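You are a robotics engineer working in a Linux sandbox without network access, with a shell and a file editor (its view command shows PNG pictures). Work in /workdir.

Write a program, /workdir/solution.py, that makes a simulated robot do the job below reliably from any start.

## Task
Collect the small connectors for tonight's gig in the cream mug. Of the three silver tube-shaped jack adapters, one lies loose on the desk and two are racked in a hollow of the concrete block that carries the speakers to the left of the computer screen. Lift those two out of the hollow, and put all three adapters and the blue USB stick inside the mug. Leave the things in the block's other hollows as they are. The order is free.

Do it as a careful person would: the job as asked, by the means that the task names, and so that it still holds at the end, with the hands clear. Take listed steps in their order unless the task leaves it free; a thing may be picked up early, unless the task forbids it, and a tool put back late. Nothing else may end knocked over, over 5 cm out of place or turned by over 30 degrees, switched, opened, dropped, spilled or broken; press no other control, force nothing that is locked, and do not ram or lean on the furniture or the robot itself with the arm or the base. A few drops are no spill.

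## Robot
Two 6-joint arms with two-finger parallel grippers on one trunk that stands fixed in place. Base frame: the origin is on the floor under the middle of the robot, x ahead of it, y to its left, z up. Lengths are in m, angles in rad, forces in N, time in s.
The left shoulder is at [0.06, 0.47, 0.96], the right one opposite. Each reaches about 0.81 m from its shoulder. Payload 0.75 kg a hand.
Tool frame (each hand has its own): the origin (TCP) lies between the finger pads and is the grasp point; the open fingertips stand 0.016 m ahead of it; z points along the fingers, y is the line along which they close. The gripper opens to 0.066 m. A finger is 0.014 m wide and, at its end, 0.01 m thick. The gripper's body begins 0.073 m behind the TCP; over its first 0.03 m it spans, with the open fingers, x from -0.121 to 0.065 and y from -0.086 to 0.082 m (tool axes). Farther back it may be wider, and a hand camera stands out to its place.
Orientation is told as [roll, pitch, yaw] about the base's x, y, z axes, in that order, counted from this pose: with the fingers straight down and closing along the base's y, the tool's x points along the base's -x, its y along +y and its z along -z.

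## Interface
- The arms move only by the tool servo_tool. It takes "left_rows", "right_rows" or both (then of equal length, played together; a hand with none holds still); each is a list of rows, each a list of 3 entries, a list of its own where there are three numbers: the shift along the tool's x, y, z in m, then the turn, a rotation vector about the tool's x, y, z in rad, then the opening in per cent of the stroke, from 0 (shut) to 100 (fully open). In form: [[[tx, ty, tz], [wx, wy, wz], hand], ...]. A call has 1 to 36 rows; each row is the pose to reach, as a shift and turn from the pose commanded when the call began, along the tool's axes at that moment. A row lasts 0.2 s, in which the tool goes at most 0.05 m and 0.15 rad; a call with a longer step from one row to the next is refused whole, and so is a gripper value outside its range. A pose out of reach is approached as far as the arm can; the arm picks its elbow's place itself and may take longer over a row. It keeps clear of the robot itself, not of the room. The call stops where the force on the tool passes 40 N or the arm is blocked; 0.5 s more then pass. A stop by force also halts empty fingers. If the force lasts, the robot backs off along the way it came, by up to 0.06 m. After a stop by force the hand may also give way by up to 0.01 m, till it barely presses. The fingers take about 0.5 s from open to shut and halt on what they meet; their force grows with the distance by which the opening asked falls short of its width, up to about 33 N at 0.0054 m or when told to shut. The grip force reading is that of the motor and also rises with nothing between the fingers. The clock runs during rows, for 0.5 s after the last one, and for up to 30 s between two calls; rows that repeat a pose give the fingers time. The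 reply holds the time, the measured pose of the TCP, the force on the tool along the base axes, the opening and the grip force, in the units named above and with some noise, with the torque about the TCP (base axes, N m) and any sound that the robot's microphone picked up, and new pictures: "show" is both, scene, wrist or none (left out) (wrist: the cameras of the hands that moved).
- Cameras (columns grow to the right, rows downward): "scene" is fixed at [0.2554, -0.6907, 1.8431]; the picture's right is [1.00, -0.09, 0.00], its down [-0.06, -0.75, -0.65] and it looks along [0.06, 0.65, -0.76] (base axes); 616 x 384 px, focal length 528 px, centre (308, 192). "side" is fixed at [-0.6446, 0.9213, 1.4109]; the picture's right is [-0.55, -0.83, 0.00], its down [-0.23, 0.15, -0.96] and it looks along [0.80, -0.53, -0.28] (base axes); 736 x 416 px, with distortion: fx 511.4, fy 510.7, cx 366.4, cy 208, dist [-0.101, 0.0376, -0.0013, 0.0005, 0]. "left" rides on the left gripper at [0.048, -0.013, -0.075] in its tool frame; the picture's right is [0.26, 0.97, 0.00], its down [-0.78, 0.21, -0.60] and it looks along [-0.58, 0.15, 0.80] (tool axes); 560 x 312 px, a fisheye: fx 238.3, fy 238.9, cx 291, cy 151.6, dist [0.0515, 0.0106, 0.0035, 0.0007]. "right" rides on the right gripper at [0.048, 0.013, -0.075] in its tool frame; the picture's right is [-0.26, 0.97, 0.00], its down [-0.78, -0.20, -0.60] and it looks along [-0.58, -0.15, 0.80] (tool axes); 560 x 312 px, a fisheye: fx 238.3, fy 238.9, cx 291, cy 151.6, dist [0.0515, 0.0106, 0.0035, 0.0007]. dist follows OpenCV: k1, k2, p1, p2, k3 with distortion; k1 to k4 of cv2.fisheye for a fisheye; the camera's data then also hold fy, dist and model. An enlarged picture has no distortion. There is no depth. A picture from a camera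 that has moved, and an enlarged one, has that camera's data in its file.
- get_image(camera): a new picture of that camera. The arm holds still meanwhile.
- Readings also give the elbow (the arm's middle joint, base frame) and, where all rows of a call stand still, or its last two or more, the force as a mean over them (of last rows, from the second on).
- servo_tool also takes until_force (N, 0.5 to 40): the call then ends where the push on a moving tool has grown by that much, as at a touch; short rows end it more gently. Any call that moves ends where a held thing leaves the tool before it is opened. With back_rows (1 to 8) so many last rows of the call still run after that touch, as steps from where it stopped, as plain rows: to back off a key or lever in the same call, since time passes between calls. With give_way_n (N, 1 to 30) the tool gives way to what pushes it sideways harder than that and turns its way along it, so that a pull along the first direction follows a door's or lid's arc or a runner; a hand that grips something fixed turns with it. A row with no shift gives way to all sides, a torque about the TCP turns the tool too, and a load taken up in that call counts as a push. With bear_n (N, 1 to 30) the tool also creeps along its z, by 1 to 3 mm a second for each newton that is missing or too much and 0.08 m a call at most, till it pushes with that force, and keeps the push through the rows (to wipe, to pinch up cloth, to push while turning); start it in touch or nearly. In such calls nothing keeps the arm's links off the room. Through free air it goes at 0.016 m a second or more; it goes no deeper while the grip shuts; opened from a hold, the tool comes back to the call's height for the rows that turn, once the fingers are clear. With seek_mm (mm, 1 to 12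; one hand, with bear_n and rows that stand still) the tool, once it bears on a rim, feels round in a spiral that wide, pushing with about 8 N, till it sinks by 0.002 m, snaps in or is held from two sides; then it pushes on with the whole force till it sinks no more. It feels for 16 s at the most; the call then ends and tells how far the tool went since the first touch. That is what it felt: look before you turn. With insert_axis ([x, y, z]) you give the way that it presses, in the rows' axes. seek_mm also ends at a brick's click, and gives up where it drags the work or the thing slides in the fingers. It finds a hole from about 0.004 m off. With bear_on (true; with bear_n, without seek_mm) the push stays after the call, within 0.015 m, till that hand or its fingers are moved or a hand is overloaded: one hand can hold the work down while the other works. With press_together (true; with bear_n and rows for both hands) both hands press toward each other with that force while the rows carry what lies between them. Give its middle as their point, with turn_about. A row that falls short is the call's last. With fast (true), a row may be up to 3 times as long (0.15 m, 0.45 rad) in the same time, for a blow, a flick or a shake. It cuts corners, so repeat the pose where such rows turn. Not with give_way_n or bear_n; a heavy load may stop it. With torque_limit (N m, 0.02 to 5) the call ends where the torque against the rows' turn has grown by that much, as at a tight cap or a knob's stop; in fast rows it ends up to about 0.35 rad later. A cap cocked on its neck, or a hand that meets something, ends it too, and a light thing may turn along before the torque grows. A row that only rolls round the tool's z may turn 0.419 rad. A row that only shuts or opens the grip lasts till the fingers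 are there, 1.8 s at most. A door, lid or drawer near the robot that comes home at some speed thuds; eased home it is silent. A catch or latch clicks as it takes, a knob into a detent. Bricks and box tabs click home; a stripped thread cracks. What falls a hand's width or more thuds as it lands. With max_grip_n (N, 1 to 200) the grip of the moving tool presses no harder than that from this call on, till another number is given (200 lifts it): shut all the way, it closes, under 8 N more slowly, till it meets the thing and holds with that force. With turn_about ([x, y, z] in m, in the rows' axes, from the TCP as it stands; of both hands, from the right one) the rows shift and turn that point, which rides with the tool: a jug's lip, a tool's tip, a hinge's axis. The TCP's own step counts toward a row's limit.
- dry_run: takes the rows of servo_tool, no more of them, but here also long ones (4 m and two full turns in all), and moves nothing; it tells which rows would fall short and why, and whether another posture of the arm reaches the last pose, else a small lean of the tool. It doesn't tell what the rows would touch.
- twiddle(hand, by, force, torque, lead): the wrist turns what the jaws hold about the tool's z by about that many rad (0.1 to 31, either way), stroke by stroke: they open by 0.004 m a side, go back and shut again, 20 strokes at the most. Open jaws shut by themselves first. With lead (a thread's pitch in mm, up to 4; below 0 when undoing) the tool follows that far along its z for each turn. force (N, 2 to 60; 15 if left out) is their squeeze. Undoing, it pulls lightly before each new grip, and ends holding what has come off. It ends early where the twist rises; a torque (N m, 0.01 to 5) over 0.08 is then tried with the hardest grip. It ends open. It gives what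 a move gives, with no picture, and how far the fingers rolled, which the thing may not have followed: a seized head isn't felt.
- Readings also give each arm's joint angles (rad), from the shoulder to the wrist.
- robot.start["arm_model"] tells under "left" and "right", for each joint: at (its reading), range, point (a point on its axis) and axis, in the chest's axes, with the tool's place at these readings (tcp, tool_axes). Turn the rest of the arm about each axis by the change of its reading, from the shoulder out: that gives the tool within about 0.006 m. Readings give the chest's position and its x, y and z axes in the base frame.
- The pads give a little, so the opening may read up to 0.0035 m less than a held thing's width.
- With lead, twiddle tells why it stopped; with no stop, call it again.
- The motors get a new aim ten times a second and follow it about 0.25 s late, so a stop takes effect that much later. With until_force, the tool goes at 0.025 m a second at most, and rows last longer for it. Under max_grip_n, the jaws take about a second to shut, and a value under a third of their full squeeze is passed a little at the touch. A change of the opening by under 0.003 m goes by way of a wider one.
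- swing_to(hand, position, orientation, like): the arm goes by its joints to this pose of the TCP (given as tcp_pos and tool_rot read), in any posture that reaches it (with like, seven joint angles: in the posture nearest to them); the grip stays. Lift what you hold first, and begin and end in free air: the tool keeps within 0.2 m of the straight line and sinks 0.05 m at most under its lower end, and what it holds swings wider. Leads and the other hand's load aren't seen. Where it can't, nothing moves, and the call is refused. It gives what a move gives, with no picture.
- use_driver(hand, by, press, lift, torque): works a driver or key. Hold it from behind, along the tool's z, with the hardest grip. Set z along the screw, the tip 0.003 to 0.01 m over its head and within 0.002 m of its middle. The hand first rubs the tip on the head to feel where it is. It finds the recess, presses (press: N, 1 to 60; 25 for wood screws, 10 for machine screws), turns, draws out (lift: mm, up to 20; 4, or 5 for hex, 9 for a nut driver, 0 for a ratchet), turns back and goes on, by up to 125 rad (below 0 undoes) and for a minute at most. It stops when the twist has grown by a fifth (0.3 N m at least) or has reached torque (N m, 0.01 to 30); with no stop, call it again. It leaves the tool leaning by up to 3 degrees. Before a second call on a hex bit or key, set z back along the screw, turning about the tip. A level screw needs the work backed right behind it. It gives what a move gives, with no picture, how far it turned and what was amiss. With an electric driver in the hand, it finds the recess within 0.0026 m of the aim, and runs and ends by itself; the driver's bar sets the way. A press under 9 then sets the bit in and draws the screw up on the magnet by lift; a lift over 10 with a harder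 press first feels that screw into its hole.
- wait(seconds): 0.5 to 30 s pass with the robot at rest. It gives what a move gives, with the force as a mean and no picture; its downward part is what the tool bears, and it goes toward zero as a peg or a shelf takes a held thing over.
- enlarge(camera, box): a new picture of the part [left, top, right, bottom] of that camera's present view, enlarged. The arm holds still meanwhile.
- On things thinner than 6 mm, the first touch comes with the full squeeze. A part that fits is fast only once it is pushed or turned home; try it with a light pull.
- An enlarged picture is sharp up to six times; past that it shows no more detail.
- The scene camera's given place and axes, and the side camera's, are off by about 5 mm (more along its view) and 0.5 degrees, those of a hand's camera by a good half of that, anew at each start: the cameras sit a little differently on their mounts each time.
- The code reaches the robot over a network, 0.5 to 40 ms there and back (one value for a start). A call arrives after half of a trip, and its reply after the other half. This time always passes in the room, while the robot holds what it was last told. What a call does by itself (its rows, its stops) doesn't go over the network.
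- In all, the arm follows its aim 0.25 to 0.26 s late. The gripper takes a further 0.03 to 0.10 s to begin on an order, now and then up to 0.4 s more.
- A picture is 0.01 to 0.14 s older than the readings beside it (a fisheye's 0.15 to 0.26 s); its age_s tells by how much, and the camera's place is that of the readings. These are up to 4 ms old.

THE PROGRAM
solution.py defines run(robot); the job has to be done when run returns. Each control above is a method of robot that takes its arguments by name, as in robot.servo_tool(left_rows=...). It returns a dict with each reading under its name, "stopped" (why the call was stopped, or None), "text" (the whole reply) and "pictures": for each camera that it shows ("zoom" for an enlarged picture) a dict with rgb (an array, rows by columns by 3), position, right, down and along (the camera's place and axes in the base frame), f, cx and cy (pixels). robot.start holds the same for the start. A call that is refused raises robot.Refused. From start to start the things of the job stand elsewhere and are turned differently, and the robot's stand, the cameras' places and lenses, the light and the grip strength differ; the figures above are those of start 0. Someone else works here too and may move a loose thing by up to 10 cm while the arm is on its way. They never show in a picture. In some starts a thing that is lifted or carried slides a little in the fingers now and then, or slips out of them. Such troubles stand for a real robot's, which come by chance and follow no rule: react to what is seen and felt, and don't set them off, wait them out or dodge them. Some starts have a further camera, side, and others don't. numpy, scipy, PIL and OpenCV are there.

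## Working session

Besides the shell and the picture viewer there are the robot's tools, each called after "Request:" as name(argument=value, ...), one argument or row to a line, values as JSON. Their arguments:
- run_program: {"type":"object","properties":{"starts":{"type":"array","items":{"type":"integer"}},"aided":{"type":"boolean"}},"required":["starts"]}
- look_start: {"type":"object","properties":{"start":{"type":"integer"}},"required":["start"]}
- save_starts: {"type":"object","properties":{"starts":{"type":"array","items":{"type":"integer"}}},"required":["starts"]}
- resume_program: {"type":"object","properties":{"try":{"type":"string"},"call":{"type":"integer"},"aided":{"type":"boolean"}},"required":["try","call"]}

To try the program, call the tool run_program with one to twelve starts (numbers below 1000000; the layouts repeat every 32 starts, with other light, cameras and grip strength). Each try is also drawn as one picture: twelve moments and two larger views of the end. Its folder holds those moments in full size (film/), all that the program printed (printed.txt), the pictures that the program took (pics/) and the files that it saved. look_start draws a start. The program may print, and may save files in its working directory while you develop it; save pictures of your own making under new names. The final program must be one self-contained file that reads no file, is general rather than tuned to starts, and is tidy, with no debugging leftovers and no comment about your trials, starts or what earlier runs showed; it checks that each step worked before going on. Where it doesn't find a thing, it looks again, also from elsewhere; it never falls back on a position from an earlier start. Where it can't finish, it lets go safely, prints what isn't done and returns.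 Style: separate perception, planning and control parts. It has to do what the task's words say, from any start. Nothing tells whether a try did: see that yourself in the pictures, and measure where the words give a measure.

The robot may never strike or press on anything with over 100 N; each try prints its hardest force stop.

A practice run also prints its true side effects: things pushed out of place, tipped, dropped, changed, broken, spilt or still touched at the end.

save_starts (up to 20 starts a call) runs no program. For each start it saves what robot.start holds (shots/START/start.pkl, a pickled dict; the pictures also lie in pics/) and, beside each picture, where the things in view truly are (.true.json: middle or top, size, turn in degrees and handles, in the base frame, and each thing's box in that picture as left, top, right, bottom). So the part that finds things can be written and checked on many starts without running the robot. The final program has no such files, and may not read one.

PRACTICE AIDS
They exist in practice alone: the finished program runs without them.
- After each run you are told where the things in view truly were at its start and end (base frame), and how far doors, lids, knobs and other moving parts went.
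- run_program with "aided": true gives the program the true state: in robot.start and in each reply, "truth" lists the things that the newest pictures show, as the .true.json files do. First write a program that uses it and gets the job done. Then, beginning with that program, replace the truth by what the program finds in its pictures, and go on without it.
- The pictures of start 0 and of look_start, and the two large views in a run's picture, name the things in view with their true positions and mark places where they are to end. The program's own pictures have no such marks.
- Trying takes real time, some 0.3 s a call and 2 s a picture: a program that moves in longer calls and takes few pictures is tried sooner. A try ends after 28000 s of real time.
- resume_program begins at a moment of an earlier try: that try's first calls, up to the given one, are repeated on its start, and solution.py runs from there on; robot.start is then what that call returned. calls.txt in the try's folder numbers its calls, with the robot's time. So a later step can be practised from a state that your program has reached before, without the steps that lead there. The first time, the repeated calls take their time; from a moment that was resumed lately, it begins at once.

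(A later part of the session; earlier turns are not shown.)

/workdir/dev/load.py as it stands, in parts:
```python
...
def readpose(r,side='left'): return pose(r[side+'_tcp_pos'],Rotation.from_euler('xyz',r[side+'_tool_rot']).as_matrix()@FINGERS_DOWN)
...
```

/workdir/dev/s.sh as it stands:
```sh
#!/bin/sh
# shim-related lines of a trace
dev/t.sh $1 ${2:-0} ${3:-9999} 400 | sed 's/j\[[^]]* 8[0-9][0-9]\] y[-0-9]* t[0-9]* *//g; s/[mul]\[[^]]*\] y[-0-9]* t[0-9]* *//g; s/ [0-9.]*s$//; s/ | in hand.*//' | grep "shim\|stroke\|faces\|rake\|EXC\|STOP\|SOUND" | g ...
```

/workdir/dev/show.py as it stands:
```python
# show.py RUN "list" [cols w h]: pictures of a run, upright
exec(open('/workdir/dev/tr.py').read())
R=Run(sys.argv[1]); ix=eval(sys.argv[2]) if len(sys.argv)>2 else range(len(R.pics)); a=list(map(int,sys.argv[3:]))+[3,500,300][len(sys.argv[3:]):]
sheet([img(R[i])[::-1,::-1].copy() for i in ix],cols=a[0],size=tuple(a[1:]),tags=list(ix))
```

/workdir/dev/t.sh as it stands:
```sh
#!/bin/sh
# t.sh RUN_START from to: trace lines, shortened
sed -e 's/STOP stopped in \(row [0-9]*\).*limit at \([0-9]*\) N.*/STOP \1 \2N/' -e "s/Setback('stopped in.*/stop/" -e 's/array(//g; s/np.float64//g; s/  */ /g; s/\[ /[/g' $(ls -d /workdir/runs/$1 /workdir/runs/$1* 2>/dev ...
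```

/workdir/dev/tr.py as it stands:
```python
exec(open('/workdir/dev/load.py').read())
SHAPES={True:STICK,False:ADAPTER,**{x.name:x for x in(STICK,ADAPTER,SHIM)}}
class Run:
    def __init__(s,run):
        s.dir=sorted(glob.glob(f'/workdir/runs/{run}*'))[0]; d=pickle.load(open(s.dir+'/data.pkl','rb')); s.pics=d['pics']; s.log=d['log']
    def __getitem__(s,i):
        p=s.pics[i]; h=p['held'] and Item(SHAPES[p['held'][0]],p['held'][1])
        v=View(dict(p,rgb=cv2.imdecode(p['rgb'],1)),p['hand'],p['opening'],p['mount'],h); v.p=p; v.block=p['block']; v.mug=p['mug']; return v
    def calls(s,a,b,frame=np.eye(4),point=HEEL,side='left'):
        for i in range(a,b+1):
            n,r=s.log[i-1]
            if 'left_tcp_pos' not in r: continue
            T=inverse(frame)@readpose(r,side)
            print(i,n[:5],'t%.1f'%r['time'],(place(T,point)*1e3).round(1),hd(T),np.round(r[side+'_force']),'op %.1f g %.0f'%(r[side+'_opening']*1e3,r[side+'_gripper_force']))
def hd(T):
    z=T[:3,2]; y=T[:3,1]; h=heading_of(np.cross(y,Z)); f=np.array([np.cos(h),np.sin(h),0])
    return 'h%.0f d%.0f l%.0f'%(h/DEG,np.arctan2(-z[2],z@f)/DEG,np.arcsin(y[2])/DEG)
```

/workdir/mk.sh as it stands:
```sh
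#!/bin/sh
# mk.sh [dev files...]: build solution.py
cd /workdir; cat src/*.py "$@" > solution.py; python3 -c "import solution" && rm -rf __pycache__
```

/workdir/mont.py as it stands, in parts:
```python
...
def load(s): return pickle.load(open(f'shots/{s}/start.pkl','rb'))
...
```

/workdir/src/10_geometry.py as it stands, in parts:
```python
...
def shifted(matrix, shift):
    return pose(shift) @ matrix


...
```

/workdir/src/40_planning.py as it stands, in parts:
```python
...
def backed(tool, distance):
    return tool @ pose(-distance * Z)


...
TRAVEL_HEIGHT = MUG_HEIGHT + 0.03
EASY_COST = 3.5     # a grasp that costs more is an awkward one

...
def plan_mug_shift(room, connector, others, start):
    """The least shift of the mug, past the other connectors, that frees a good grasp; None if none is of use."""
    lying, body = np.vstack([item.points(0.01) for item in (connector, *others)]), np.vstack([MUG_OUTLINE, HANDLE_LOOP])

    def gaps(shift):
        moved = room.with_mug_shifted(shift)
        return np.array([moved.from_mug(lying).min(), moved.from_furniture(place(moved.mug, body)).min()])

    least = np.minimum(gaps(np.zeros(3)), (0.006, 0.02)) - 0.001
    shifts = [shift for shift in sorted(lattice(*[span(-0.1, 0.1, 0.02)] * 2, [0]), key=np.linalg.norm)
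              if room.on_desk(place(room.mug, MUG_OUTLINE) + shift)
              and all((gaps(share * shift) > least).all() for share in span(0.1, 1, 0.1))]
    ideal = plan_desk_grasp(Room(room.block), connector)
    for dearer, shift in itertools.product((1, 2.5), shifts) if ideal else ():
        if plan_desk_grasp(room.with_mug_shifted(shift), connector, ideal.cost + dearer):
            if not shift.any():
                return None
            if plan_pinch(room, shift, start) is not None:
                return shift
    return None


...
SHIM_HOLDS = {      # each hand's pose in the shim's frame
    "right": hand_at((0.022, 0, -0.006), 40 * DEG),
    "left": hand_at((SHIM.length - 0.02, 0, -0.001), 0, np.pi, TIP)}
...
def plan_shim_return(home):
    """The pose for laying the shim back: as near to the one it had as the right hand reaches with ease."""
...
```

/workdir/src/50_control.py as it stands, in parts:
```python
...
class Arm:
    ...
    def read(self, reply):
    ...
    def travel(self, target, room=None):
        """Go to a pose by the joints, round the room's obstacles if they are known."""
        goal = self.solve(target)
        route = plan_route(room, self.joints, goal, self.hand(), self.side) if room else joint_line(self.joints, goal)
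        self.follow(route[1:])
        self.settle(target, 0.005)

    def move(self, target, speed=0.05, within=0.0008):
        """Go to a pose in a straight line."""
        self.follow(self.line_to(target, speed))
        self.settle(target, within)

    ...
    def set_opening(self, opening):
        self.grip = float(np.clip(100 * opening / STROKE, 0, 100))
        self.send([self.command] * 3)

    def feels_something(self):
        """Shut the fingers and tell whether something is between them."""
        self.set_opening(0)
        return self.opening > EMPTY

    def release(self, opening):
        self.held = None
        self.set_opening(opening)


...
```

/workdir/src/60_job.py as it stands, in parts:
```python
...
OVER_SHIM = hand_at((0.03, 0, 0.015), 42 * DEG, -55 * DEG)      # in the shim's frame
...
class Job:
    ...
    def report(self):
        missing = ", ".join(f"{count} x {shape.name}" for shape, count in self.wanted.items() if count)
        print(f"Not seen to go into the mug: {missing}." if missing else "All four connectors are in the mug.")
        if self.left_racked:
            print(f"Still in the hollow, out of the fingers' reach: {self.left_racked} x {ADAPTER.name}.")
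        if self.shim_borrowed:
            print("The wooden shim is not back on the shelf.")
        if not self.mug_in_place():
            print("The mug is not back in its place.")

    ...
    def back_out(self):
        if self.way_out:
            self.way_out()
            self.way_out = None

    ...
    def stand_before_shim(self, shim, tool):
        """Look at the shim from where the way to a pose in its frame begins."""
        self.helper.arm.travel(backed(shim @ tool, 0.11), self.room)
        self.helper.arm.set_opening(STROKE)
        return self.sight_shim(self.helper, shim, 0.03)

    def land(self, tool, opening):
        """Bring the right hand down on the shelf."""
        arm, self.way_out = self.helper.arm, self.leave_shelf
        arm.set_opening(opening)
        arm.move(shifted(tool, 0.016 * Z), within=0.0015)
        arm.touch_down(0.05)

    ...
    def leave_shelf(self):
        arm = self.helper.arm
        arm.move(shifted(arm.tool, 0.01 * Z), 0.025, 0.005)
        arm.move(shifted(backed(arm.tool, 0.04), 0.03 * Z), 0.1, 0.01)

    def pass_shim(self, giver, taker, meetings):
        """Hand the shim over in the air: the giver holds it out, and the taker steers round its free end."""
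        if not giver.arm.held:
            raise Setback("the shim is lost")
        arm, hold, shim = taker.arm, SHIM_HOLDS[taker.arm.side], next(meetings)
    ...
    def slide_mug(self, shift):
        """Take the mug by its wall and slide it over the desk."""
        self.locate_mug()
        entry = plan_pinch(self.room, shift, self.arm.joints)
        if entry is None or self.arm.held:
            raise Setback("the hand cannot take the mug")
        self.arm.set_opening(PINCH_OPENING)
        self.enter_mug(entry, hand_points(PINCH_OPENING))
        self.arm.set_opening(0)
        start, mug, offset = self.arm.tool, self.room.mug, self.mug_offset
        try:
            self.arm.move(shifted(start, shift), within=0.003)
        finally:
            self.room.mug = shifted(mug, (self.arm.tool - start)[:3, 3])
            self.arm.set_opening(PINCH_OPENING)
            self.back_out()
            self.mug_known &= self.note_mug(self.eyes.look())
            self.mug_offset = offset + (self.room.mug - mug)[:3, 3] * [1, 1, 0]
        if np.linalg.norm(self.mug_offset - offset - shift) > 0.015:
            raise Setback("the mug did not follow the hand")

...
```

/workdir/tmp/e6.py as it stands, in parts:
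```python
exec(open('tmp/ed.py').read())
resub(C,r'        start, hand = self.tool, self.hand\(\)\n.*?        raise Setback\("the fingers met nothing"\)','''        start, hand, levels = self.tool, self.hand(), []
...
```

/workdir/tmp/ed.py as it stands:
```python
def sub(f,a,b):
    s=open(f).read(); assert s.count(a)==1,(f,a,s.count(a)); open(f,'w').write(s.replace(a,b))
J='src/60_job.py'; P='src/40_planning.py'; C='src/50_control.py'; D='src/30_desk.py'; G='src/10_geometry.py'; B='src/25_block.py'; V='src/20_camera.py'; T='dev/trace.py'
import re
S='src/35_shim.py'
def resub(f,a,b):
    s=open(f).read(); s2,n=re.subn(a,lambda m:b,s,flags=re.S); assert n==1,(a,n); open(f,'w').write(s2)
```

Request:
run_program(
  starts=[321,324,337],
  aided=true,
)

```text
start 321: the program ran to its end; ended at 882 s after 478 calls; force stops 0; side effects: none; picture: runs/067_start321/film.png
truly, at the start (base frame, m): jack adapter middle [0.692, 0.283, 1.0], turned -58.0 degrees; mug middle [0.464, 0.033, 0.847], turned -85.0 degrees; jack adapter middle [0.714, 0.25, 1.0], turned -60.0 degrees; jack adapter middle [0.524, 0.13, 0.806], turned -90.0 degrees; usb stick middle [0.596, 0.07, 0.804], turned -90.0 degrees; floor lamp switch middle [0.635, 0.93, 0.991], turned to 24.0 degrees (shut 0.0, open 24.0); piano d 2 key middle [0.443, -0.072, 0.731], turned to -0.0 degrees (shut 0.0, open 3.0); piano e 2 key middle [0.442, -0.096, 0.73], turned to -0.0 degrees (shut 0.0, open 3.0); piano c 2 key middle [0.442, -0.048, 0.73], turned to -0.0 degrees (shut 0.0, open 3.0); piano f 2 key middle [0.441, -0.119, 0.73], turned to -0.0 degrees (shut 0.0, open 3.0); piano g 2 key middle [0.442, -0.142, 0.73], turned to -0.0 degrees (shut 0.0, open 3.0); piano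 a 2 key middle [0.442, -0.167, 0.73], turned to -0.0 degrees (shut 0.0, open 3.0); ctrl key middle [0.49, -0.289, 0.807], slid to -0.0 (shut 0.0, open 0.002); piano b 2 key middle [0.441, -0.19, 0.73], turned to -0.0 degrees (shut 0.0, open 3.0); piano c 3 key middle [0.442, -0.213, 0.73], turned to -0.0 degrees (shut 0.0, open 3.0); fn key middle [0.489, -0.313, 0.807], slid to -0.0 (shut 0.0, open 0.002)
truly, at the end (base frame, m): jack adapter middle [0.466, 0.07, 0.813], turned 78.0 degrees; mug middle [0.462, 0.034, 0.847], turned -88.0 degrees; jack adapter middle [0.448, 0.051, 0.824], turned 14.0 degrees; usb stick middle [0.472, 0.043, 0.821], turned -47.0 degrees; recorder power button middle [0.606, 0.314, 0.875], slid to -0.0 (shut 0.0, open 0.002); recorder new button middle [0.61, 0.296, 0.875], slid to -0.0 (shut 0.0, open 0.002); recorder check button middle [0.614, 0.278, 0.875], slid to -0.0 (shut 0.0, open 0.002); recorder play button middle [0.618, 0.26, 0.875], slid to -0.0 (shut 0.0, open 0.002); recorder record button middle [0.622, 0.242, 0.875], slid to -0.0 (shut 0.0, open 0.002); portable recorder middle [0.638, 0.283, 0.848], turned -78.0 degrees; pocket tuner middle [0.761, 0.176, 1.013], turned -59.0 degrees; left key middle [0.483, -0.561, 0.807], slid to -0.0 (shut 0.0, open 0.002); down key middle [0.482, -0.58, 0.807], slid to -0.0 (shut 0.0, open 0.002); ctrl key middle [0.484, -0.529, 0.807], slid to -0.0 (shut 0.0, open 0.002); right key middle [0.482, -0.599, 0.807], slid to -0.0 (shut 0.0, open 0.002)
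truly, parts that move: floor lamp switch turns from 0 (shut) to 24 (open) degrees: 24 at the start, 24 to 24 on the way, 24 at the end; piano d 2 key turns from 0 (shut) to 3 (open) degrees: -0 at the start, -0 to -0 on the way, -0 at the end; piano e 2 key turns from 0 (shut) to 3 (open) degrees: -0 at the start, -0 to -0 on the way, -0 at the end; piano c 2 key turns from 0 (shut) to 3 (open) degrees: -0 at the start, -0 to -0 on the way, -0 at the end; piano f 2 key turns from 0 (shut) to 3 (open) degrees: -0 at the start, -0 to -0 on the way, -0 at the end; piano g 2 key turns from 0 (shut) to 3 (open) degrees: -0 at the start, -0 to -0 on the way, -0 at the end; piano a 2 key turns from 0 (shut) to 3 (open) degrees: -0 at the start, -0 to -0 on the way, -0 at the end; ctrl key slides from 0 (shut) to 2 (open) mm: -0 at the start, -0 to -0 on the way, -0 at the end
A jack adapter is in the mug.
Setback: the shim is not where it was
A jack adapter is in the mug.
A jack adapter is in the mug.
A USB stick is in the mug.
All four connectors are in the mug.
calls 478 pics 116 cpu 125

start 324: the program ran to its end; ended at 434 s after 229 calls; force stops 0; side effects: none; picture: runs/067_start324/film.png
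truly, at the start (base frame, m): jack adapter middle [0.642, 0.283, 1.0], turned -58.0 degrees; mug middle [0.446, 0.039, 0.847], turned 91.0 degrees; jack adapter middle [0.664, 0.25, 1.0], turned -60.0 degrees; jack adapter middle [0.474, 0.13, 0.806], turned -90.0 degrees; usb stick middle [0.546, 0.07, 0.804], turned -90.0 degrees; floor lamp switch middle [0.585, 0.93, 0.991], turned to 24.0 degrees (shut 0.0, open 24.0); ctrl key middle [0.44, -0.289, 0.807], slid to -0.0 (shut 0.0, open 0.002); fn key middle [0.439, -0.313, 0.807], slid to -0.0 (shut 0.0, open 0.002); shift key middle [0.458, -0.299, 0.809], slid to -0.0 (shut 0.0, open 0.002); caps key middle [0.476, -0.295, 0.81], slid to -0.0 (shut 0.0, open 0.002); piano g 2 key middle [0.392, -0.142, 0.73], turned to -0.0 degrees (shut 0.0, open 3.0); piano f 2 key middle [0.391, -0.119, 0.73], turned to -0.0 degrees (shut 0.0, open 3.0); piano a 2 key middle [0.392, -0.167, 0.73], turned to -0.0 degrees (shut 0.0, open 3.0); alt key middle [0.439, -0.336, 0.807], slid to -0.0 (shut 0.0, open 0.002); piano e 2 key middle [0.392, -0.096, 0.73], turned to -0.0 degrees (shut 0.0, open 3.0); piano b 2 key middle [0.391, -0.19, 0.73], turned to -0.0 degrees (shut 0.0, open 3.0)
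truly, at the end (base frame, m): mug middle [0.443, 0.039, 0.847], turned 86.0 degrees; jack adapter middle [0.434, 0.006, 0.813], turned 60.0 degrees; jack adapter middle [0.458, 0.029, 0.813], turned 21.0 degrees; usb stick middle [0.447, 0.02, 0.818], turned -167.0 degrees; recorder new button middle [0.56, 0.296, 0.875], slid to -0.0 (shut 0.0, open 0.002); recorder power button middle [0.556, 0.314, 0.875], slid to -0.0 (shut 0.0, open 0.002); recorder check button middle [0.564, 0.278, 0.875], slid to -0.0 (shut 0.0, open 0.002); recorder play button middle [0.568, 0.26, 0.875], slid to -0.0 (shut 0.0, open 0.002); recorder record button middle [0.572, 0.242, 0.875], slid to -0.0 (shut 0.0, open 0.002); portable recorder middle [0.588, 0.283, 0.848], turned -78.0 degrees; pocket tuner middle [0.711, 0.176, 1.013], turned -59.0 degrees; left key middle [0.433, -0.561, 0.807], slid to -0.0 (shut 0.0, open 0.002); ctrl key middle [0.434, -0.529, 0.807], slid to -0.0 (shut 0.0, open 0.002); down key middle [0.432, -0.58, 0.807], slid to -0.0 (shut 0.0, open 0.002); right key middle [0.432, -0.599, 0.807], slid to -0.0 (shut 0.0, open 0.002); menu key middle [0.434, -0.499, 0.807], slid to -0.0 (shut 0.0, open 0.002)
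truly, parts that move: floor lamp switch turns from 0 (shut) to 24 (open) degrees: 24 at the start, 24 to 24 on the way, 24 at the end; ctrl key slides from 0 (shut) to 2 (open) mm: -0 at the start, -0 to -0 on the way, -0 at the end; fn key slides from 0 (shut) to 2 (open) mm: -0 at the start, -0 to -0 on the way, -0 at the end; shift key slides from 0 (shut) to 2 (open) mm: -0 at the start, -0 to -0 on the way, -0 at the end; caps key slides from 0 (shut) to 2 (open) mm: -0 at the start, -0 to -0 on the way, -0 at the end; piano g 2 key turns from 0 (shut) to 3 (open) degrees: -0 at the start, -0 to -0 on the way, -0 at the end; piano f 2 key turns from 0 (shut) to 3 (open) degrees: -0 at the start, -0 to -0 on the way, -0 at the end; piano a 2 key turns from 0 (shut) to 3 (open) degrees: -0 at the start, -0 to -0 on the way, -0 at the end
A jack adapter is in the mug.
A jack adapter is in the mug.
A jack adapter is in the mug.
A USB stick is in the mug.
All four connectors are in the mug.
calls 229 pics 60 cpu 89

start 337: the program ran to its end; ended at 429 s after 228 calls; force stops 0; side effects: none; picture: runs/067_start337/film.png
truly, at the start (base frame, m): jack adapter middle [0.642, 0.283, 1.0], turned -58.0 degrees; mug middle [0.415, 0.053, 0.847], turned 3.0 degrees; jack adapter middle [0.664, 0.25, 1.0], turned -60.0 degrees; jack adapter middle [0.474, 0.13, 0.806], turned -90.0 degrees; usb stick middle [0.546, 0.07, 0.804], turned -90.0 degrees; piano d 2 key middle [0.393, -0.072, 0.731], turned to -0.0 degrees (shut 0.0, open 3.0); piano c 2 key middle [0.392, -0.048, 0.73], turned to -0.0 degrees (shut 0.0, open 3.0); piano e 2 key middle [0.392, -0.096, 0.73], turned to -0.0 degrees (shut 0.0, open 3.0); piano f 2 key middle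 [0.391, -0.119, 0.73], turned to -0.0 degrees (shut 0.0, open 3.0); piano g 2 key middle [0.392, -0.142, 0.73], turned to -0.0 degrees (shut 0.0, open 3.0); piano a 2 key middle [0.392, -0.167, 0.73], turned to -0.0 degrees (shut 0.0, open 3.0); ctrl key middle [0.44, -0.289, 0.807], slid to -0.0 (shut 0.0, open 0.002); interface link button middle [0.575, -0.129, 0.836], slid to -0.0 (shut 0.0, open 0.002); piano b 2 key middle [0.391, -0.19, 0.73], turned to -0.0 degrees (shut 0.0, open 3.0); interface mute button middle [0.575, -0.164, 0.836], slid to -0.0 (shut 0.0, open 0.002); piano c 3 key middle [0.392, -0.213, 0.73], turned to -0.0 degrees (shut 0.0, open 3.0)
truly, at the end (base frame, m): jack adapter middle [0.407, 0.06, 0.813], turned 36.0 degrees; mug middle [0.412, 0.05, 0.847], turned 4.0 degrees; jack adapter middle [0.394, 0.055, 0.812], turned -148.0 degrees; usb stick middle [0.393, 0.056, 0.821], turned -110.0 degrees; recorder power button middle [0.556, 0.314, 0.875], slid to -0.0 (shut 0.0, open 0.002); recorder new button middle [0.56, 0.296, 0.875], slid to -0.0 (shut 0.0, open 0.002); recorder check button middle [0.564, 0.278, 0.875], slid to -0.0 (shut 0.0, open 0.002); recorder play button middle [0.568, 0.26, 0.875], slid to -0.0 (shut 0.0, open 0.002); recorder record button middle [0.572, 0.242, 0.875], slid to -0.0 (shut 0.0, open 0.002); portable recorder middle [0.588, 0.283, 0.848], turned -78.0 degrees; pocket tuner middle [0.711, 0.176, 1.013], turned -59.0 degrees; left key middle [0.433, -0.561, 0.807], slid to -0.0 (shut 0.0, open 0.002); down key middle [0.432, -0.58, 0.807], slid to -0.0 (shut 0.0, open 0.002); ctrl key middle [0.434, -0.529, 0.807], slid to -0.0 (shut 0.0, open 0.002); right key middle [0.432, -0.599, 0.807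], slid to -0.0 (shut 0.0, open 0.002); menu key middle [0.434, -0.499, 0.807], slid to -0.0 (shut 0.0, open 0.002)
truly, parts that move: piano d 2 key turns from 0 (shut) to 3 (open) degrees: -0 at the start, -0 to -0 on the way, -0 at the end; piano c 2 key turns from 0 (shut) to 3 (open) degrees: -0 at the start, -0 to -0 on the way, -0 at the end; piano e 2 key turns from 0 (shut) to 3 (open) degrees: -0 at the start, -0 to -0 on the way, -0 at the end; piano f 2 key turns from 0 (shut) to 3 (open) degrees: -0 at the start, -0 to -0 on the way, -0 at the end; piano g 2 key turns from 0 (shut) to 3 (open) degrees: -0 at the start, -0 to -0 on the way, -0 at the end; piano a 2 key turns from 0 (shut) to 3 (open) degrees: -0 at the start, -0 to -0 on the way, -0 at the end; ctrl key slides from 0 (shut) to 2 (open) mm: -0 at the start, -0 to -0 on the way, -0 at the end; interface link button slides from 0 (shut) to 2 (open) mm: -0 at the start, -0 to -0 on the way, -0 at the end
A jack adapter is in the mug.
A jack adapter is in the mug.
A jack adapter is in the mug.
A USB stick is in the mug.
All four connectors are in the mug.
calls 228 pics 62 cpu 83
```

```bash
cd /workdir; cat > dev/ms.py <<'E'
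# ms.py RUN: the mug's true state through the slides
exec(open('/workdir/dev/tr.py').read())
import re
for d in sorted(glob.glob('/workdir/runs/'+sys.argv[1]+'*')):
    R=Run(d.split('/')[-1]); tr=open(d+'/trace.txt').read().split('\n')
    for k,l in enumerate(tr):
        if 'plan_mug_shift' in l or 'slide_mug' in l: print(d[-8:],l)
        if l.endswith('slide_mug'):
            a=int(l.split()[0])
            for m in tr[k+1:k+7]:
                if 'find_mug' in m: print('   ',m)
            last=None
            for i in range(a,min(a+22,len(R.log))):
                n,r=R.log[i]; m=[t for t in r.get('truth',[]) if t['name']=='mug']
                if m and 'left_force' in r:
                    s=(m[0]['centre'],m[0]['yaw'],m[0]['tilt'])
                    if s!=last or r['left_opening']<.01: print('     ',i+1,s,np.round(r['left_force']),'op %.1f'%(r['left_opening']*1e3),hd(readpose(r)))
                    last=s
E
python3 dev/ms.py 067; dev/s.sh 067_start321 | cut -c1-170 | head -50
```

```text
start321 388   plan_mug_shift p100 [ 20. -80.   0.] 15.7s
start321 388 slide_mug
    391   find_mug p101 (array([467.3,  53.2, 803. ]), 0.79) 0.4s
    394   find_mug p102 (array([467.5,  51.7, 802. ]), 0.79) 0.2s
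    402   find_mug p103 (array([488.1, -26. , 801.1]), 0.84) 0.4s
      389 ([0.464, 0.033, 0.847], -85.0, 0) [ 0. -0. -2.] op 26.0 h165 d115 l8
      398 ([0.467, 0.034, 0.848], -83.0, 0) [-3.  5. -0.] op 5.4 h159 d120 l0
      399 ([0.486, -0.045, 0.848], -84.0, 1) [-8. 12. -3.] op 5.4 h160 d120 l0
      400 ([0.486, -0.044, 0.847], -84.0, 0) [-0.  1. -2.] op 26.5 h160 d120 l0
start321 460 slide_mug
    465   find_mug p113 (array([484.4, -25. , 799.5]), 0.74) 0.6s
    468   find_mug p114 (array([485.1, -26.1, 799.6]), 0.7) 0.5s
    477   find_mug p115 (array([460.3,  53.1, 800.8]), 0.55) 0.7s
      461 ([0.486, -0.044, 0.847], -84.0, 0) [-1.  2. -1.] op 25.9 h-41 d80 l0
      472 ([0.482, -0.043, 0.848], -89.0, 1) [-6.  7. -0.] op 5.4 h-36 d60 l-0
      473 ([0.462, 0.031, 0.848], -88.0, 0) [ 11. -10.   3.] op 5.4 h-35 d60 l-1
      474 ([0.461, 0.034, 0.848], -89.0, 1) [ 7. -9. -1.] op 5.4 h-36 d60 l-0
      475 ([0.462, 0.034, 0.847], -88.0, 0) [-1. -0. -2.] op 26.4 h-37 d60 l-0
start324 154   plan_mug_shift p45 [-20. -40.   0.] 11.4s
start324 154 slide_mug
    157   find_mug p46 (array([445.3,  27.7, 800.5]), 0.67) 0.4s
    159   find_mug p47 (array([445.,  27., 800.]), 0.75) 0.4s
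    170   find_mug p48 (array([427.8, -10.4, 798.9]), 0.67) 0.7s
      155 ([0.446, 0.039, 0.847], 92.0, 0) [ 4. -4.  1.] op 26.1 h-44 d80 l-0
      166 ([0.446, 0.041, 0.848], 89.0, 1) [ 0. -3. -0.] op 5.5 h-48 d70 l-0
      167 ([0.428, 0.002, 0.848], 89.0, 0) [ 2. -3. -1.] op 5.5 h-48 d70 l-0
      168 ([0.427, 0.002, 0.847], 89.0, 0) [ 11. -10.  -0.] op 26.7 h-48 d70 l-0
start324 215 slide_mug
    218   find_mug p57 (array([426. ,  -8.3, 800.2]), 0.7) 0.5s
    220   find_mug p58 (array([426.1, -10.2, 799.9]), 0.75) 0.4s
    228   find_mug p59 (array([441.9,  27.9, 800.1]), 0.63) 0.6s
      216 ([0.427, 0.002, 0.847], 89.0, 0) [ 0. -2. -1.] op 26.0 h-44 d80 l-0
      224 ([0.428, 0.004, 0.848], 86.0, 1) [ 4. -6.  1.] op 5.3 h-48 d70 l-0
      225 ([0.443, 0.04, 0.848], 86.0, 1) [-5.  4. -1.] op 5.3 h-48 d69 l-0
      226 ([0.443, 0.039, 0.847], 86.0, 0) [-11.  10.  -4.] op 26.1 h-48 d70 l-0
start337 162   plan_mug_shift p48 [  0. -60.   0.] 9.9s
start337 162 slide_mug
    165   find_mug p49 (array([395.1,  42.4, 808.3]), 0.61) 0.4s
    169   find_mug p50 (array([394.2,  41.9, 807.1]), 0.68) 0.4s
    179   find_mug p51 (array([393.1, -17. , 808.6]), 0.7) 0.6s
      163 ([0.415, 0.053, 0.847], 3.0, 0) [ 8. -9.  5.] op 25.8 h-46 d80 l-0
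      175 ([0.414, 0.051, 0.848], 2.0, 0) [ 5. -6. -0.] op 5.9 h-57 d70 l0
      176 ([0.415, -0.006, 0.848], 2.0, 0) [-0.  4. -1.] op 5.9 h-57 d70 l0
      177 ([0.415, -0.006, 0.847], 2.0, 0) [ 2. -0. -0.] op 25.9 h-57 d70 l0
start337 211 slide_mug
    214   find_mug p59 (array([394.7, -17.3, 808.6]), 0.69) 0.5s
    217   find_mug p60 (array([392.6, -16.3, 807.4]), 0.58) 0.3s
    227   find_mug p61 (array([391.2,  39.1, 807.8]), 0.71) 0.6s
      212 ([0.415, -0.006, 0.847], 2.0, 0) [-8.  8. -5.] op 25.8 h-45 d80 l0
      223 ([0.414, -0.005, 0.848], 3.0, 0) [-0.  5.  1.] op 5.9 h-57 d70 l0
      224 ([0.413, 0.051, 0.848], 4.0, 1) [  7. -10.   1.] op 5.8 h-57 d70 l0
      225 ([0.412, 0.05, 0.847], 4.0, 0) [ 3. -5. -1.] op 25.7 h-57 d70 l0
31 find_barrel_faces p12 0.72[1.9 19.4 6.7] 0.66[7. -19.6 6.5] j[692 283 1000] y-58 t90 j[714 250 1000] y-60 t90
77 find_barrel_faces p24 0.75[90.9 5. 5.5] 0.34[95.2 0.2 7. ] j[778 310 1000] y-64 t90
80 take_shim
83 find_shim p25 [757.2 -277.3 956.7] h88.0 p8.0 r0.1 0.93
87 sight_shim p27 [741.3 -275.2 971.7] h79.0 p1.4 r-1.9
87 plan_rake p27 ('h19 d24 l0 0.000 way [-43.2 8.4 -0. ]', 'hold 0.110')
105 sight_shim p29 [709.4 -274.4 976.1] h74.9 p-0.2 r0.4
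105 plan_rake p29 ('h15 d34 l-0 0.000 way [-42.5 11.5 0. ]', 'hold 0.078')
125 sight_shim p31 [690.7 -264.3 969.8] h70.7 p-0.8 r-2.6
125 plan_rake p31 (None, 'hold 0.046')
125 plan_shim_grip p31 h-15 d40 l0 0.013
129 sight_shim p33 [684.8 -263.4 975.4] h71.1 p1.0 r-1.7
129 plan_shim_grip p33 h-15 d40 l0 0.009
149 grip_shim p34 op 16.8 j[778 310 1000] y-64 t90 w[725 -203 976] y-128 t2 
151 pass_shim
159 EXC in sight_shim Setback('the shim is not where it was')
160 pass_shim
168 sight_shim p38 [313. -75.7 1089. ] h96.5 p-2.3 r2.5
171 sight_shim p40 [314.8 -77.1 1089.6] h96.2 p-2.0 r4.2
175 sight_shim p42 [315.7 -77.1 1090.6] h96.2 p-1.9 r4.5
178 grip_shim p42 op 16.9 j[778 310 1000] y-64 t90 w[316 -7 1093] y-81 t3
192 find_barrel_faces p49 0.72[91.3 4.8 5.5] 0.31[118.2 3.8 6.5] j[778 310 1000] y-64 t90 w[597 206 1039] y28 t19
193 sight_held_shim p50 [-1.6 0.1 125.4 127.3 -0. -127.2]
193 plan_stroke p50 [('h0 d10 l0', [123.5, 4.8, 18.1]), 'slope 9.9'), ('h0 d13 l0', [123.6, 4.8, 8.1]), 'slope 12.9'), ('h0 d13 l0', [38.3, 4.8, 6.1])
222 find_barrel_faces p60 0.63[16.2 -0.5 6.2] j[712 272 1000] y-57 t90 w[598 209 1044] y28 t17
222 pass_shim
231 sight_shim p62 [338.6 -61.6 1115.7] h92.1 p3.6 r-2.2
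235 sight_shim p64 [338. -63.8 1115.3] h92.2 p3.6 r-3.5
238 sight_shim p66 [337.7 -64.6 1115.4] h92.2 p3.4 r-4.7
242 grip_shim p66 op 16.7 j[712 272 1000] y-57 t90 w[335 -1 1116] y-89 t5
244 lay_shim_back
244 plan_shim_return p66 [686.6 -275. 971. ] h57.0 p2.1 r-1.2
274 find_barrel_faces p73 0.73[14.8 -0.5 6.4] j[712 272 1000] y-57 t90
321 find_barrel_faces p86
```

```bash
cd /workdir; cat > dev/sh.py <<'E'
# sh.py RUN...: the shim's and the pouch's true first and last place
import sys,glob,pickle,numpy as np
for pat in sys.argv[1:]:
  for d in sorted(glob.glob('/workdir/runs/'+pat+'*')):
    if 'take_shim' not in open(d+'/trace.txt').read(): continue
    log=pickle.load(open(d+'/data.pkl','rb'))['log']; out=[]
    for name in ('wooden shim','leather pick pouch'):
        s=[(i,t) for i,(n,r) in enumerate(log) for t in r.get('truth',[]) if t['name']==name]
        if s: a,b=s[0][1],s[-1][1]; out.append('%s %s y%d -> call %d moved %s turned %d tilt %d'%(name[:7],a['centre'],a['yaw'],s[-1][0]+1,((np.array(b['centre'])-a['centre'])*1e3).round(),b['yaw']-a['yaw'],b['tilt']))
    print(d[-12:],*out,sep='\n   ')
E
python3 dev/sh.py 065 066 067; dev/t.sh 066_start313 28 75 170; dev/t.sh 067_start321 149 170 150; python3 dev/show.py 067_start321 "[35,36,37,38]" 4 390 300
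```

```text
065_start300
   wooden  [0.745, -0.215, 0.973] y-104 -> call 343 moved [-29.  -6.   0.] turned -19 tilt 0
   leather [0.805, -0.202, 0.982] y-172 -> call 343 moved [0. 0. 0.] turned 0 tilt 0
066_start313
   wooden  [0.745, -0.215, 0.973] y-104 -> call 309 moved [-26.  -8.   0.] turned -22 tilt 0
   leather [0.805, -0.202, 0.982] y-172 -> call 309 moved [0. 0. 0.] turned 0 tilt 0
067_start321
   wooden  [0.745, -0.215, 0.973] y-104 -> call 259 moved [-24.  -2.   0.] turned -19 tilt 0
   leather [0.805, -0.202, 0.982] y-172 -> call 259 moved [0. 0. 0.] turned 0 tilt 0
31 find_barrel_faces p12 0.72[1.2 19.3 6.8] 0.68[6.6 -19.7 6.5] 0.24[12.8 -13.9 7.2] j[692 283 1000] y-58 t90 m[480 -59 847] y102 t0 j[714 250 1000] y-60 t90 j[524 130 80
31 plan_barrel_grasp p12 h0 d6 l0 heel [18.6 -18.7 3.8] op 20 gap 2.8 0.5s
31 take_barrel
40 steer p14 heel [-12.7 -15.9 12.2] miss [-0.7 -0.2 0.4] F [12. -8. 0.]
55 steer p17 heel [19. -17.4 9.6] miss [0.4 1.3 -2.2] F [-10. 8. -3.]
58 EXC in grip Setback('the fingers did not get the jack adapter')
62 fetch_racked
62 look_into_hollow
75 find_barrel_faces p24 0.70[3.3 19.4 6.8] 0.65[89.1 9.1 6.5] 0.25[93.4 15.4 6.5] j[692 283 1000] y-58 t90 m[480 -59 847] y102 t0 j[771 316 1000] y-52 t90 j[524 130 806]
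75 plan_barrel_grasp p24 h0 d18 l0 heel [15.3 18.4 3.8] op 20 gap 2.8 0.5s
75 take_barrel
149 grip_shim p34 op 16.8 j[778 310 1000] y-64 t90 m[464 33 847] y-85 t0 j[466 50 813] y-101 t90 j[524 130 806] y-90 t90 u[596 70 804] y-90 t90 w[725 
151 pass_shim
159 follow_shim p36 0.63 1.9s
159 EXC in sight_shim Setback('the shim is not where it was')
160 pass_shim
168 follow_shim p38 0.85 1.8s
168 sight_shim p38 [313. -75.7 1089. ] h96.5 p-2.3 r2.5 | in hand [73.8 -12.6 14.3 -2.3 -2.2 3.5]
```

View /workdir/tmp/z.png

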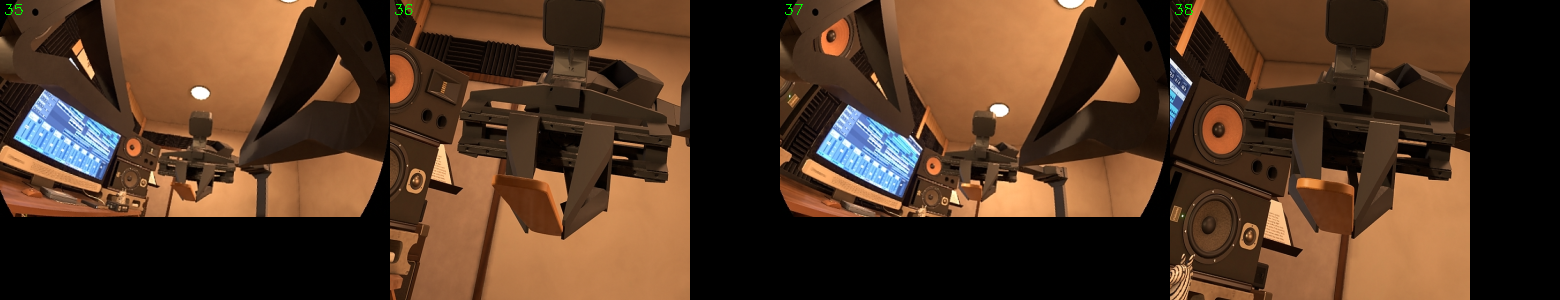

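```bash
cd /workdir; cat > tmp/e1.py <<'E'
exec(open('tmp/ed.py').read())
sub(P,"EASY_COST = 3.5 ","EASY_COST = 3.0 ")
sub(P,"itertools.product((1, 2.5), shifts)","itertools.product((1, 2.2), shifts)")
sub(J,'''        self.arm.set_opening(0)
        start, mug, offset = self.arm.tool, self.room.mug, self.mug_offset
        try:
            self.arm.move(shifted(start, shift), within=0.003)
''','''        start, mug, offset = self.arm.tool, self.room.mug, self.mug_offset
        try:
            if self.arm.feels_something():
                self.arm.move(shifted(start, shift), within=0.003)
''')
sub(J,'''        arm = self.helper.arm
        tool = plan_shim_return(self.shim_home) @ SHIM_HOLDS[arm.side]
        arm.travel(shifted(backed(tool, 0.07), 0.02 * Z), self.room)
        self.land(shifted(tool, 0.008 * Z), 0)
        arm.release(0.03)
        self.shim_borrowed = False
        self.back_out()
''','''        arm, shim = self.helper.arm, plan_shim_return(self.shim_home)
        if arm.held:
            tool = shim @ SHIM_HOLDS[arm.side]
            arm.travel(shifted(backed(tool, 0.07), 0.02 * Z), self.room)
            self.land(shifted(tool, 0.008 * Z), 0)
            arm.release(0.03)
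            self.back_out()
        self.stand_before_shim(shim, OVER_SHIM)
        self.shim_borrowed = False
''')
sub(J,"The wooden shim is not back on the shelf.","The wooden shim was not seen back on the shelf.")
E
python3 tmp/e1.py; ./mk.sh dev/trace.py
```

```text
(no output)
```

Request:
run_program(
  starts=[315,316,317,318,319,320,322,323,325,326,327,328],
  aided=true,
)

```text
start 315: the program ran to its end; ended at 756 s after 419 calls; force stops 0; side effects: none; picture: runs/068_start315/film.png
truly, at the start (base frame, m): jack adapter middle [0.642, 0.333, 1.0], turned -58.0 degrees; mug middle [0.447, 0.015, 0.847], turned 107.0 degrees; jack adapter middle [0.664, 0.3, 1.0], turned -60.0 degrees; jack adapter middle [0.474, 0.18, 0.806], turned -90.0 degrees; usb stick middle [0.546, 0.12, 0.804], turned -90.0 degrees; ctrl key middle [0.44, -0.239, 0.807], slid to -0.0 (shut 0.0, open 0.002); fn key middle [0.439, -0.263, 0.807], slid to -0.0 (shut 0.0, open 0.002); shift key middle [0.458, -0.249, 0.809], slid to -0.0 (shut 0.0, open 0.002); alt key middle [0.439, -0.286, 0.807], slid to -0.0 (shut 0.0, open 0.002); caps key middle [0.476, -0.245, 0.81], slid to -0.0 (shut 0.0, open 0.002); z key middle [0.457, -0.279, 0.809], slid to -0.0 (shut 0.0, open 0.002); a key middle [0.475, -0.271, 0.81], slid to -0.0 (shut 0.0, open 0.002); tab key middle [0.494, -0.243, 0.812], slid to -0.0 (shut 0.0, open 0.002); piano b 2 key middle [0.391, -0.141, 0.73], turned to -0.0 degrees (shut 0.0, open 3.0); piano a 2 key middle [0.392, -0.117, 0.73], turned to -0.0 degrees (shut 0.0, open 3.0); x key middle [0.456, -0.298, 0.809], slid to -0.0 (shut 0.0, open 0.002)
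truly, at the end (base frame, m): jack adapter middle [0.451, -0.012, 0.812], turned 94.0 degrees; mug middle [0.447, 0.015, 0.847], turned 107.0 degrees; jack adapter middle [0.446, 0.003, 0.812], turned -90.0 degrees; jack adapter middle [0.461, 0.006, 0.816], turned 5.0 degrees; usb stick middle [0.455, 0.015, 0.825], turned 149.0 degrees; recorder record button middle [0.572, 0.292, 0.875], slid to -0.0 (shut 0.0, open 0.002); recorder play button middle [0.568, 0.31, 0.875], slid to -0.0 (shut 0.0, open 0.002); recorder check button middle [0.564, 0.328, 0.875], slid to -0.0 (shut 0.0, open 0.002); recorder new button middle [0.56, 0.346, 0.875], slid to -0.0 (shut 0.0, open 0.002); recorder power button middle [0.556, 0.364, 0.875], slid to -0.0 (shut 0.0, open 0.002); portable recorder middle [0.588, 0.333, 0.848], turned -78.0 degrees; pocket tuner middle [0.711, 0.226, 1.013], turned -59.0 degrees; right key middle [0.432, -0.549, 0.807], slid to -0.0 (shut 0.0, open 0.002); pad 0 key middle [0.431, -0.581, 0.807], slid to -0.0 (shut 0.0, open 0.002); down key middle [0.432, -0.53, 0.807], slid to -0.0 (shut 0.0, open 0.002); left key middle [0.433, -0.511, 0.807], slid to -0.0 (shut 0.0, open 0.002)
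truly, parts that move: ctrl key slides from 0 (shut) to 2 (open) mm: -0 at the start, -0 to -0 on the way, -0 at the end; fn key slides from 0 (shut) to 2 (open) mm: -0 at the start, -0 to -0 on the way, -0 at the end; shift key slides from 0 (shut) to 2 (open) mm: -0 at the start, -0 to -0 on the way, -0 at the end; alt key slides from 0 (shut) to 2 (open) mm: -0 at the start, -0 to -0 on the way, -0 at the end; caps key slides from 0 (shut) to 2 (open) mm: -0 at the start, -0 to -0 on the way, -0 at the end; z key slides from 0 (shut) to 2 (open) mm: -0 at the start, -0 to -0 on the way, -0 at the end; a key slides from 0 (shut) to 2 (open) mm: -0 at the start, -0 to -0 on the way, -0 at the end; tab key slides from 0 (shut) to 2 (open) mm: -0 at the start, -0 to -0 on the way, -0 at the end
A jack adapter is in the mug.
A jack adapter is in the mug.
A jack adapter is in the mug.
A USB stick is in the mug.
All four connectors are in the mug.
calls 419 pics 118 cpu 105

start 316: the program ran to its end; ended at 404 s after 204 calls; force stops 0; side effects: none; picture: runs/068_start316/film.png
truly, at the start (base frame, m): jack adapter middle [0.642, 0.283, 1.0], turned -58.0 degrees; mug middle [0.456, -0.056, 0.847], turned 30.0 degrees; jack adapter middle [0.664, 0.25, 1.0], turned -60.0 degrees; jack adapter middle [0.474, 0.13, 0.806], turned -90.0 degrees; usb stick middle [0.546, 0.07, 0.804], turned -90.0 degrees; ctrl key middle [0.44, -0.289, 0.807], slid to -0.0 (shut 0.0, open 0.002); piano f 2 key middle [0.391, -0.119, 0.73], turned to -0.0 degrees (shut 0.0, open 3.0); piano g 2 key middle [0.392, -0.143, 0.73], turned to -0.0 degrees (shut 0.0, open 3.0); fn key middle [0.439, -0.313, 0.807], slid to -0.0 (shut 0.0, open 0.002);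 piano e 2 key middle [0.392, -0.097, 0.73], turned to -0.0 degrees (shut 0.0, open 3.0); piano a 2 key middle [0.392, -0.167, 0.73], turned to -0.0 degrees (shut 0.0, open 3.0); shift key middle [0.458, -0.299, 0.809], slid to -0.0 (shut 0.0, open 0.002); piano d 2 key middle [0.393, -0.072, 0.731], turned to -0.0 degrees (shut 0.0, open 3.0); piano b 2 key middle [0.391, -0.191, 0.73], turned to -0.0 degrees (shut 0.0, open 3.0); piano c 2 key middle [0.392, -0.048, 0.73], turned to -0.0 degrees (shut 0.0, open 3.0); caps key middle [0.476, -0.295, 0.81], slid to -0.0 (shut 0.0, open 0.002)
truly, at the end (base frame, m): jack adapter middle [0.443, -0.065, 0.813], turned 54.0 degrees; mug middle [0.456, -0.056, 0.847], turned 30.0 degrees; jack adapter middle [0.45, -0.055, 0.813], turned 41.0 degrees; jack adapter middle [0.425, -0.074, 0.813], turned -147.0 degrees; usb stick middle [0.435, -0.074, 0.82], turned 58.0 degrees; recorder new button middle [0.56, 0.296, 0.875], slid to -0.0 (shut 0.0, open 0.002); recorder check button middle [0.564, 0.278, 0.875], slid to -0.0 (shut 0.0, open 0.002); recorder power button middle [0.556, 0.314, 0.875], slid to -0.0 (shut 0.0, open 0.002); recorder play button middle [0.568, 0.26, 0.875], slid to -0.0 (shut 0.0, open 0.002); recorder record button middle [0.572, 0.242, 0.875], slid to -0.0 (shut 0.0, open 0.002); portable recorder middle [0.588, 0.283, 0.848], turned -78.0 degrees; pocket tuner middle [0.711, 0.176, 1.013], turned -59.0 degrees; left key middle [0.433, -0.561, 0.807], slid to -0.0 (shut 0.0, open 0.002); down key middle [0.432, -0.58, 0.807], slid to -0.0 (shut 0.0, open 0.002); ctrl key middle [0.433, -0.529, 0.807], slid to -0.0 (shut 0.0, open 0.002); right key middle [0.432, -0.599, 0.807], slid to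 -0.0 (shut 0.0, open 0.002)
truly, parts that move: ctrl key slides from 0 (shut) to 2 (open) mm: -0 at the start, -0 to -0 on the way, -0 at the end; piano f 2 key turns from 0 (shut) to 3 (open) degrees: -0 at the start, -0 to -0 on the way, -0 at the end; piano g 2 key turns from 0 (shut) to 3 (open) degrees: -0 at the start, -0 to -0 on the way, -0 at the end; fn key slides from 0 (shut) to 2 (open) mm: -0 at the start, -0 to -0 on the way, -0 at the end; piano e 2 key turns from 0 (shut) to 3 (open) degrees: -0 at the start, -0 to -0 on the way, -0 at the end; piano a 2 key turns from 0 (shut) to 3 (open) degrees: -0 at the start, -0 to -0 on the way, -0 at the end; shift key slides from 0 (shut) to 2 (open) mm: -0 at the start, -0 to -0 on the way, -0 at the end; piano d 2 key turns from 0 (shut) to 3 (open) degrees: -0 at the start, -0 to -0 on the way, -0 at the end
A jack adapter is in the mug.
A jack adapter is in the mug.
A jack adapter is in the mug.
A USB stick is in the mug.
All four connectors are in the mug.
calls 204 pics 58 cpu 68

start 317: the program ran to its end; ended at 403 s after 204 calls; force stops 0; side effects: none; picture: runs/068_start317/film.png
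truly, at the start (base frame, m): jack adapter middle [0.642, 0.283, 1.0], turned -58.0 degrees; mug middle [0.419, 0.01, 0.847], turned 29.0 degrees; jack adapter middle [0.664, 0.25, 1.0], turned -60.0 degrees; jack adapter middle [0.474, 0.13, 0.806], turned -90.0 degrees; usb stick middle [0.546, 0.07, 0.804], turned -90.0 degrees; piano e 2 key middle [0.392, -0.097, 0.73], turned to -0.0 degrees (shut 0.0, open 3.0); piano d 2 key middle [0.393, -0.072, 0.731], turned to -0.0 degrees (shut 0.0, open 3.0); piano f 2 key middle [0.391, -0.119, 0.73], turned to -0.0 degrees (shut 0.0, open 3.0); piano c 2 key middle [0.392, -0.048, 0.73], turned to -0.0 degrees (shut 0.0, open 3.0); piano g 2 key middle [0.392, -0.143, 0.73], turned to -0.0 degrees (shut 0.0, open 3.0); ctrl key middle [0.44, -0.289, 0.807], slid to -0.0 (shut 0.0, open 0.002); piano a 2 key middle [0.392, -0.167, 0.73], turned to -0.0 degrees (shut 0.0, open 3.0); piano b 2 key middle [0.391, -0.191, 0.73], turned to -0.0 degrees (shut 0.0, open 3.0); interface link button middle [0.575, -0.129, 0.836], slid to -0.0 (shut 0.0, open 0.002); shift key middle [0.458, -0.299, 0.809], slid to -0.0 (shut 0.0, open 0.002); fn key middle [0.439, -0.313, 0.807], slid to -0.0 (shut 0.0, open 0.002)
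truly, at the end (base frame, m): jack adapter middle [0.412, 0.015, 0.813], turned -114.0 degrees; mug middle [0.419, 0.01, 0.847], turned 29.0 degrees; jack adapter middle [0.389, -0.011, 0.813], turned 44.0 degrees; usb stick middle [0.407, -0.007, 0.818], turned 87.0 degrees; recorder new button middle [0.56, 0.296, 0.875], slid to -0.0 (shut 0.0, open 0.002); recorder power button middle [0.556, 0.314, 0.875], slid to -0.0 (shut 0.0, open 0.002); recorder check button middle [0.564, 0.278, 0.875], slid to -0.0 (shut 0.0, open 0.002); recorder play button middle [0.568, 0.26, 0.875], slid to -0.0 (shut 0.0, open 0.002); recorder record button middle [0.572, 0.242, 0.875], slid to -0.0 (shut 0.0, open 0.002); portable recorder middle [0.588, 0.283, 0.848], turned -78.0 degrees; pocket tuner middle [0.711, 0.176, 1.013], turned -59.0 degrees; left key middle [0.433, -0.561, 0.807], slid to -0.0 (shut 0.0, open 0.002); down key middle [0.432, -0.58, 0.807], slid to -0.0 (shut 0.0, open 0.002); ctrl key middle [0.433, -0.529, 0.807], slid to -0.0 (shut 0.0, open 0.002); right key middle [0.432, -0.599, 0.807], slid to -0.0 (shut 0.0, open 0.002); menu key middle [0.434, -0.499, 0.807], slid to -0.0 (shut 0.0, open 0.002)
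truly, parts that move: piano e 2 key turns from 0 (shut) to 3 (open) degrees: -0 at the start, -0 to -0 on the way, -0 at the end; piano d 2 key turns from 0 (shut) to 3 (open) degrees: -0 at the start, -0 to -0 on the way, -0 at the end; piano f 2 key turns from 0 (shut) to 3 (open) degrees: -0 at the start, -0 to -0 on the way, -0 at the end; piano c 2 key turns from 0 (shut) to 3 (open) degrees: -0 at the start, -0 to -0 on the way, -0 at the end; piano g 2 key turns from 0 (shut) to 3 (open) degrees: -0 at the start, -0 to -0 on the way, -0 at the end; ctrl key slides from 0 (shut) to 2 (open) mm: -0 at the start, -0 to -0 on the way, -0 at the end; piano a 2 key turns from 0 (shut) to 3 (open) degrees: -0 at the start, -0 to -0 on the way, -0 at the end; piano b 2 key turns from 0 (shut) to 3 (open) degrees: -0 at the start, -0 to -0 on the way, -0 at the end
A jack adapter is in the mug.
A jack adapter is in the mug.
Setback: the jack adapter is not where it was
A jack adapter is in the mug.
A USB stick is in the mug.
All four connectors are in the mug.
calls 204 pics 59 cpu 76

start 318: the program ran to its end; ended at 611 s after 326 calls; force stops 0; side effects: none; picture: runs/068_start318/film.png
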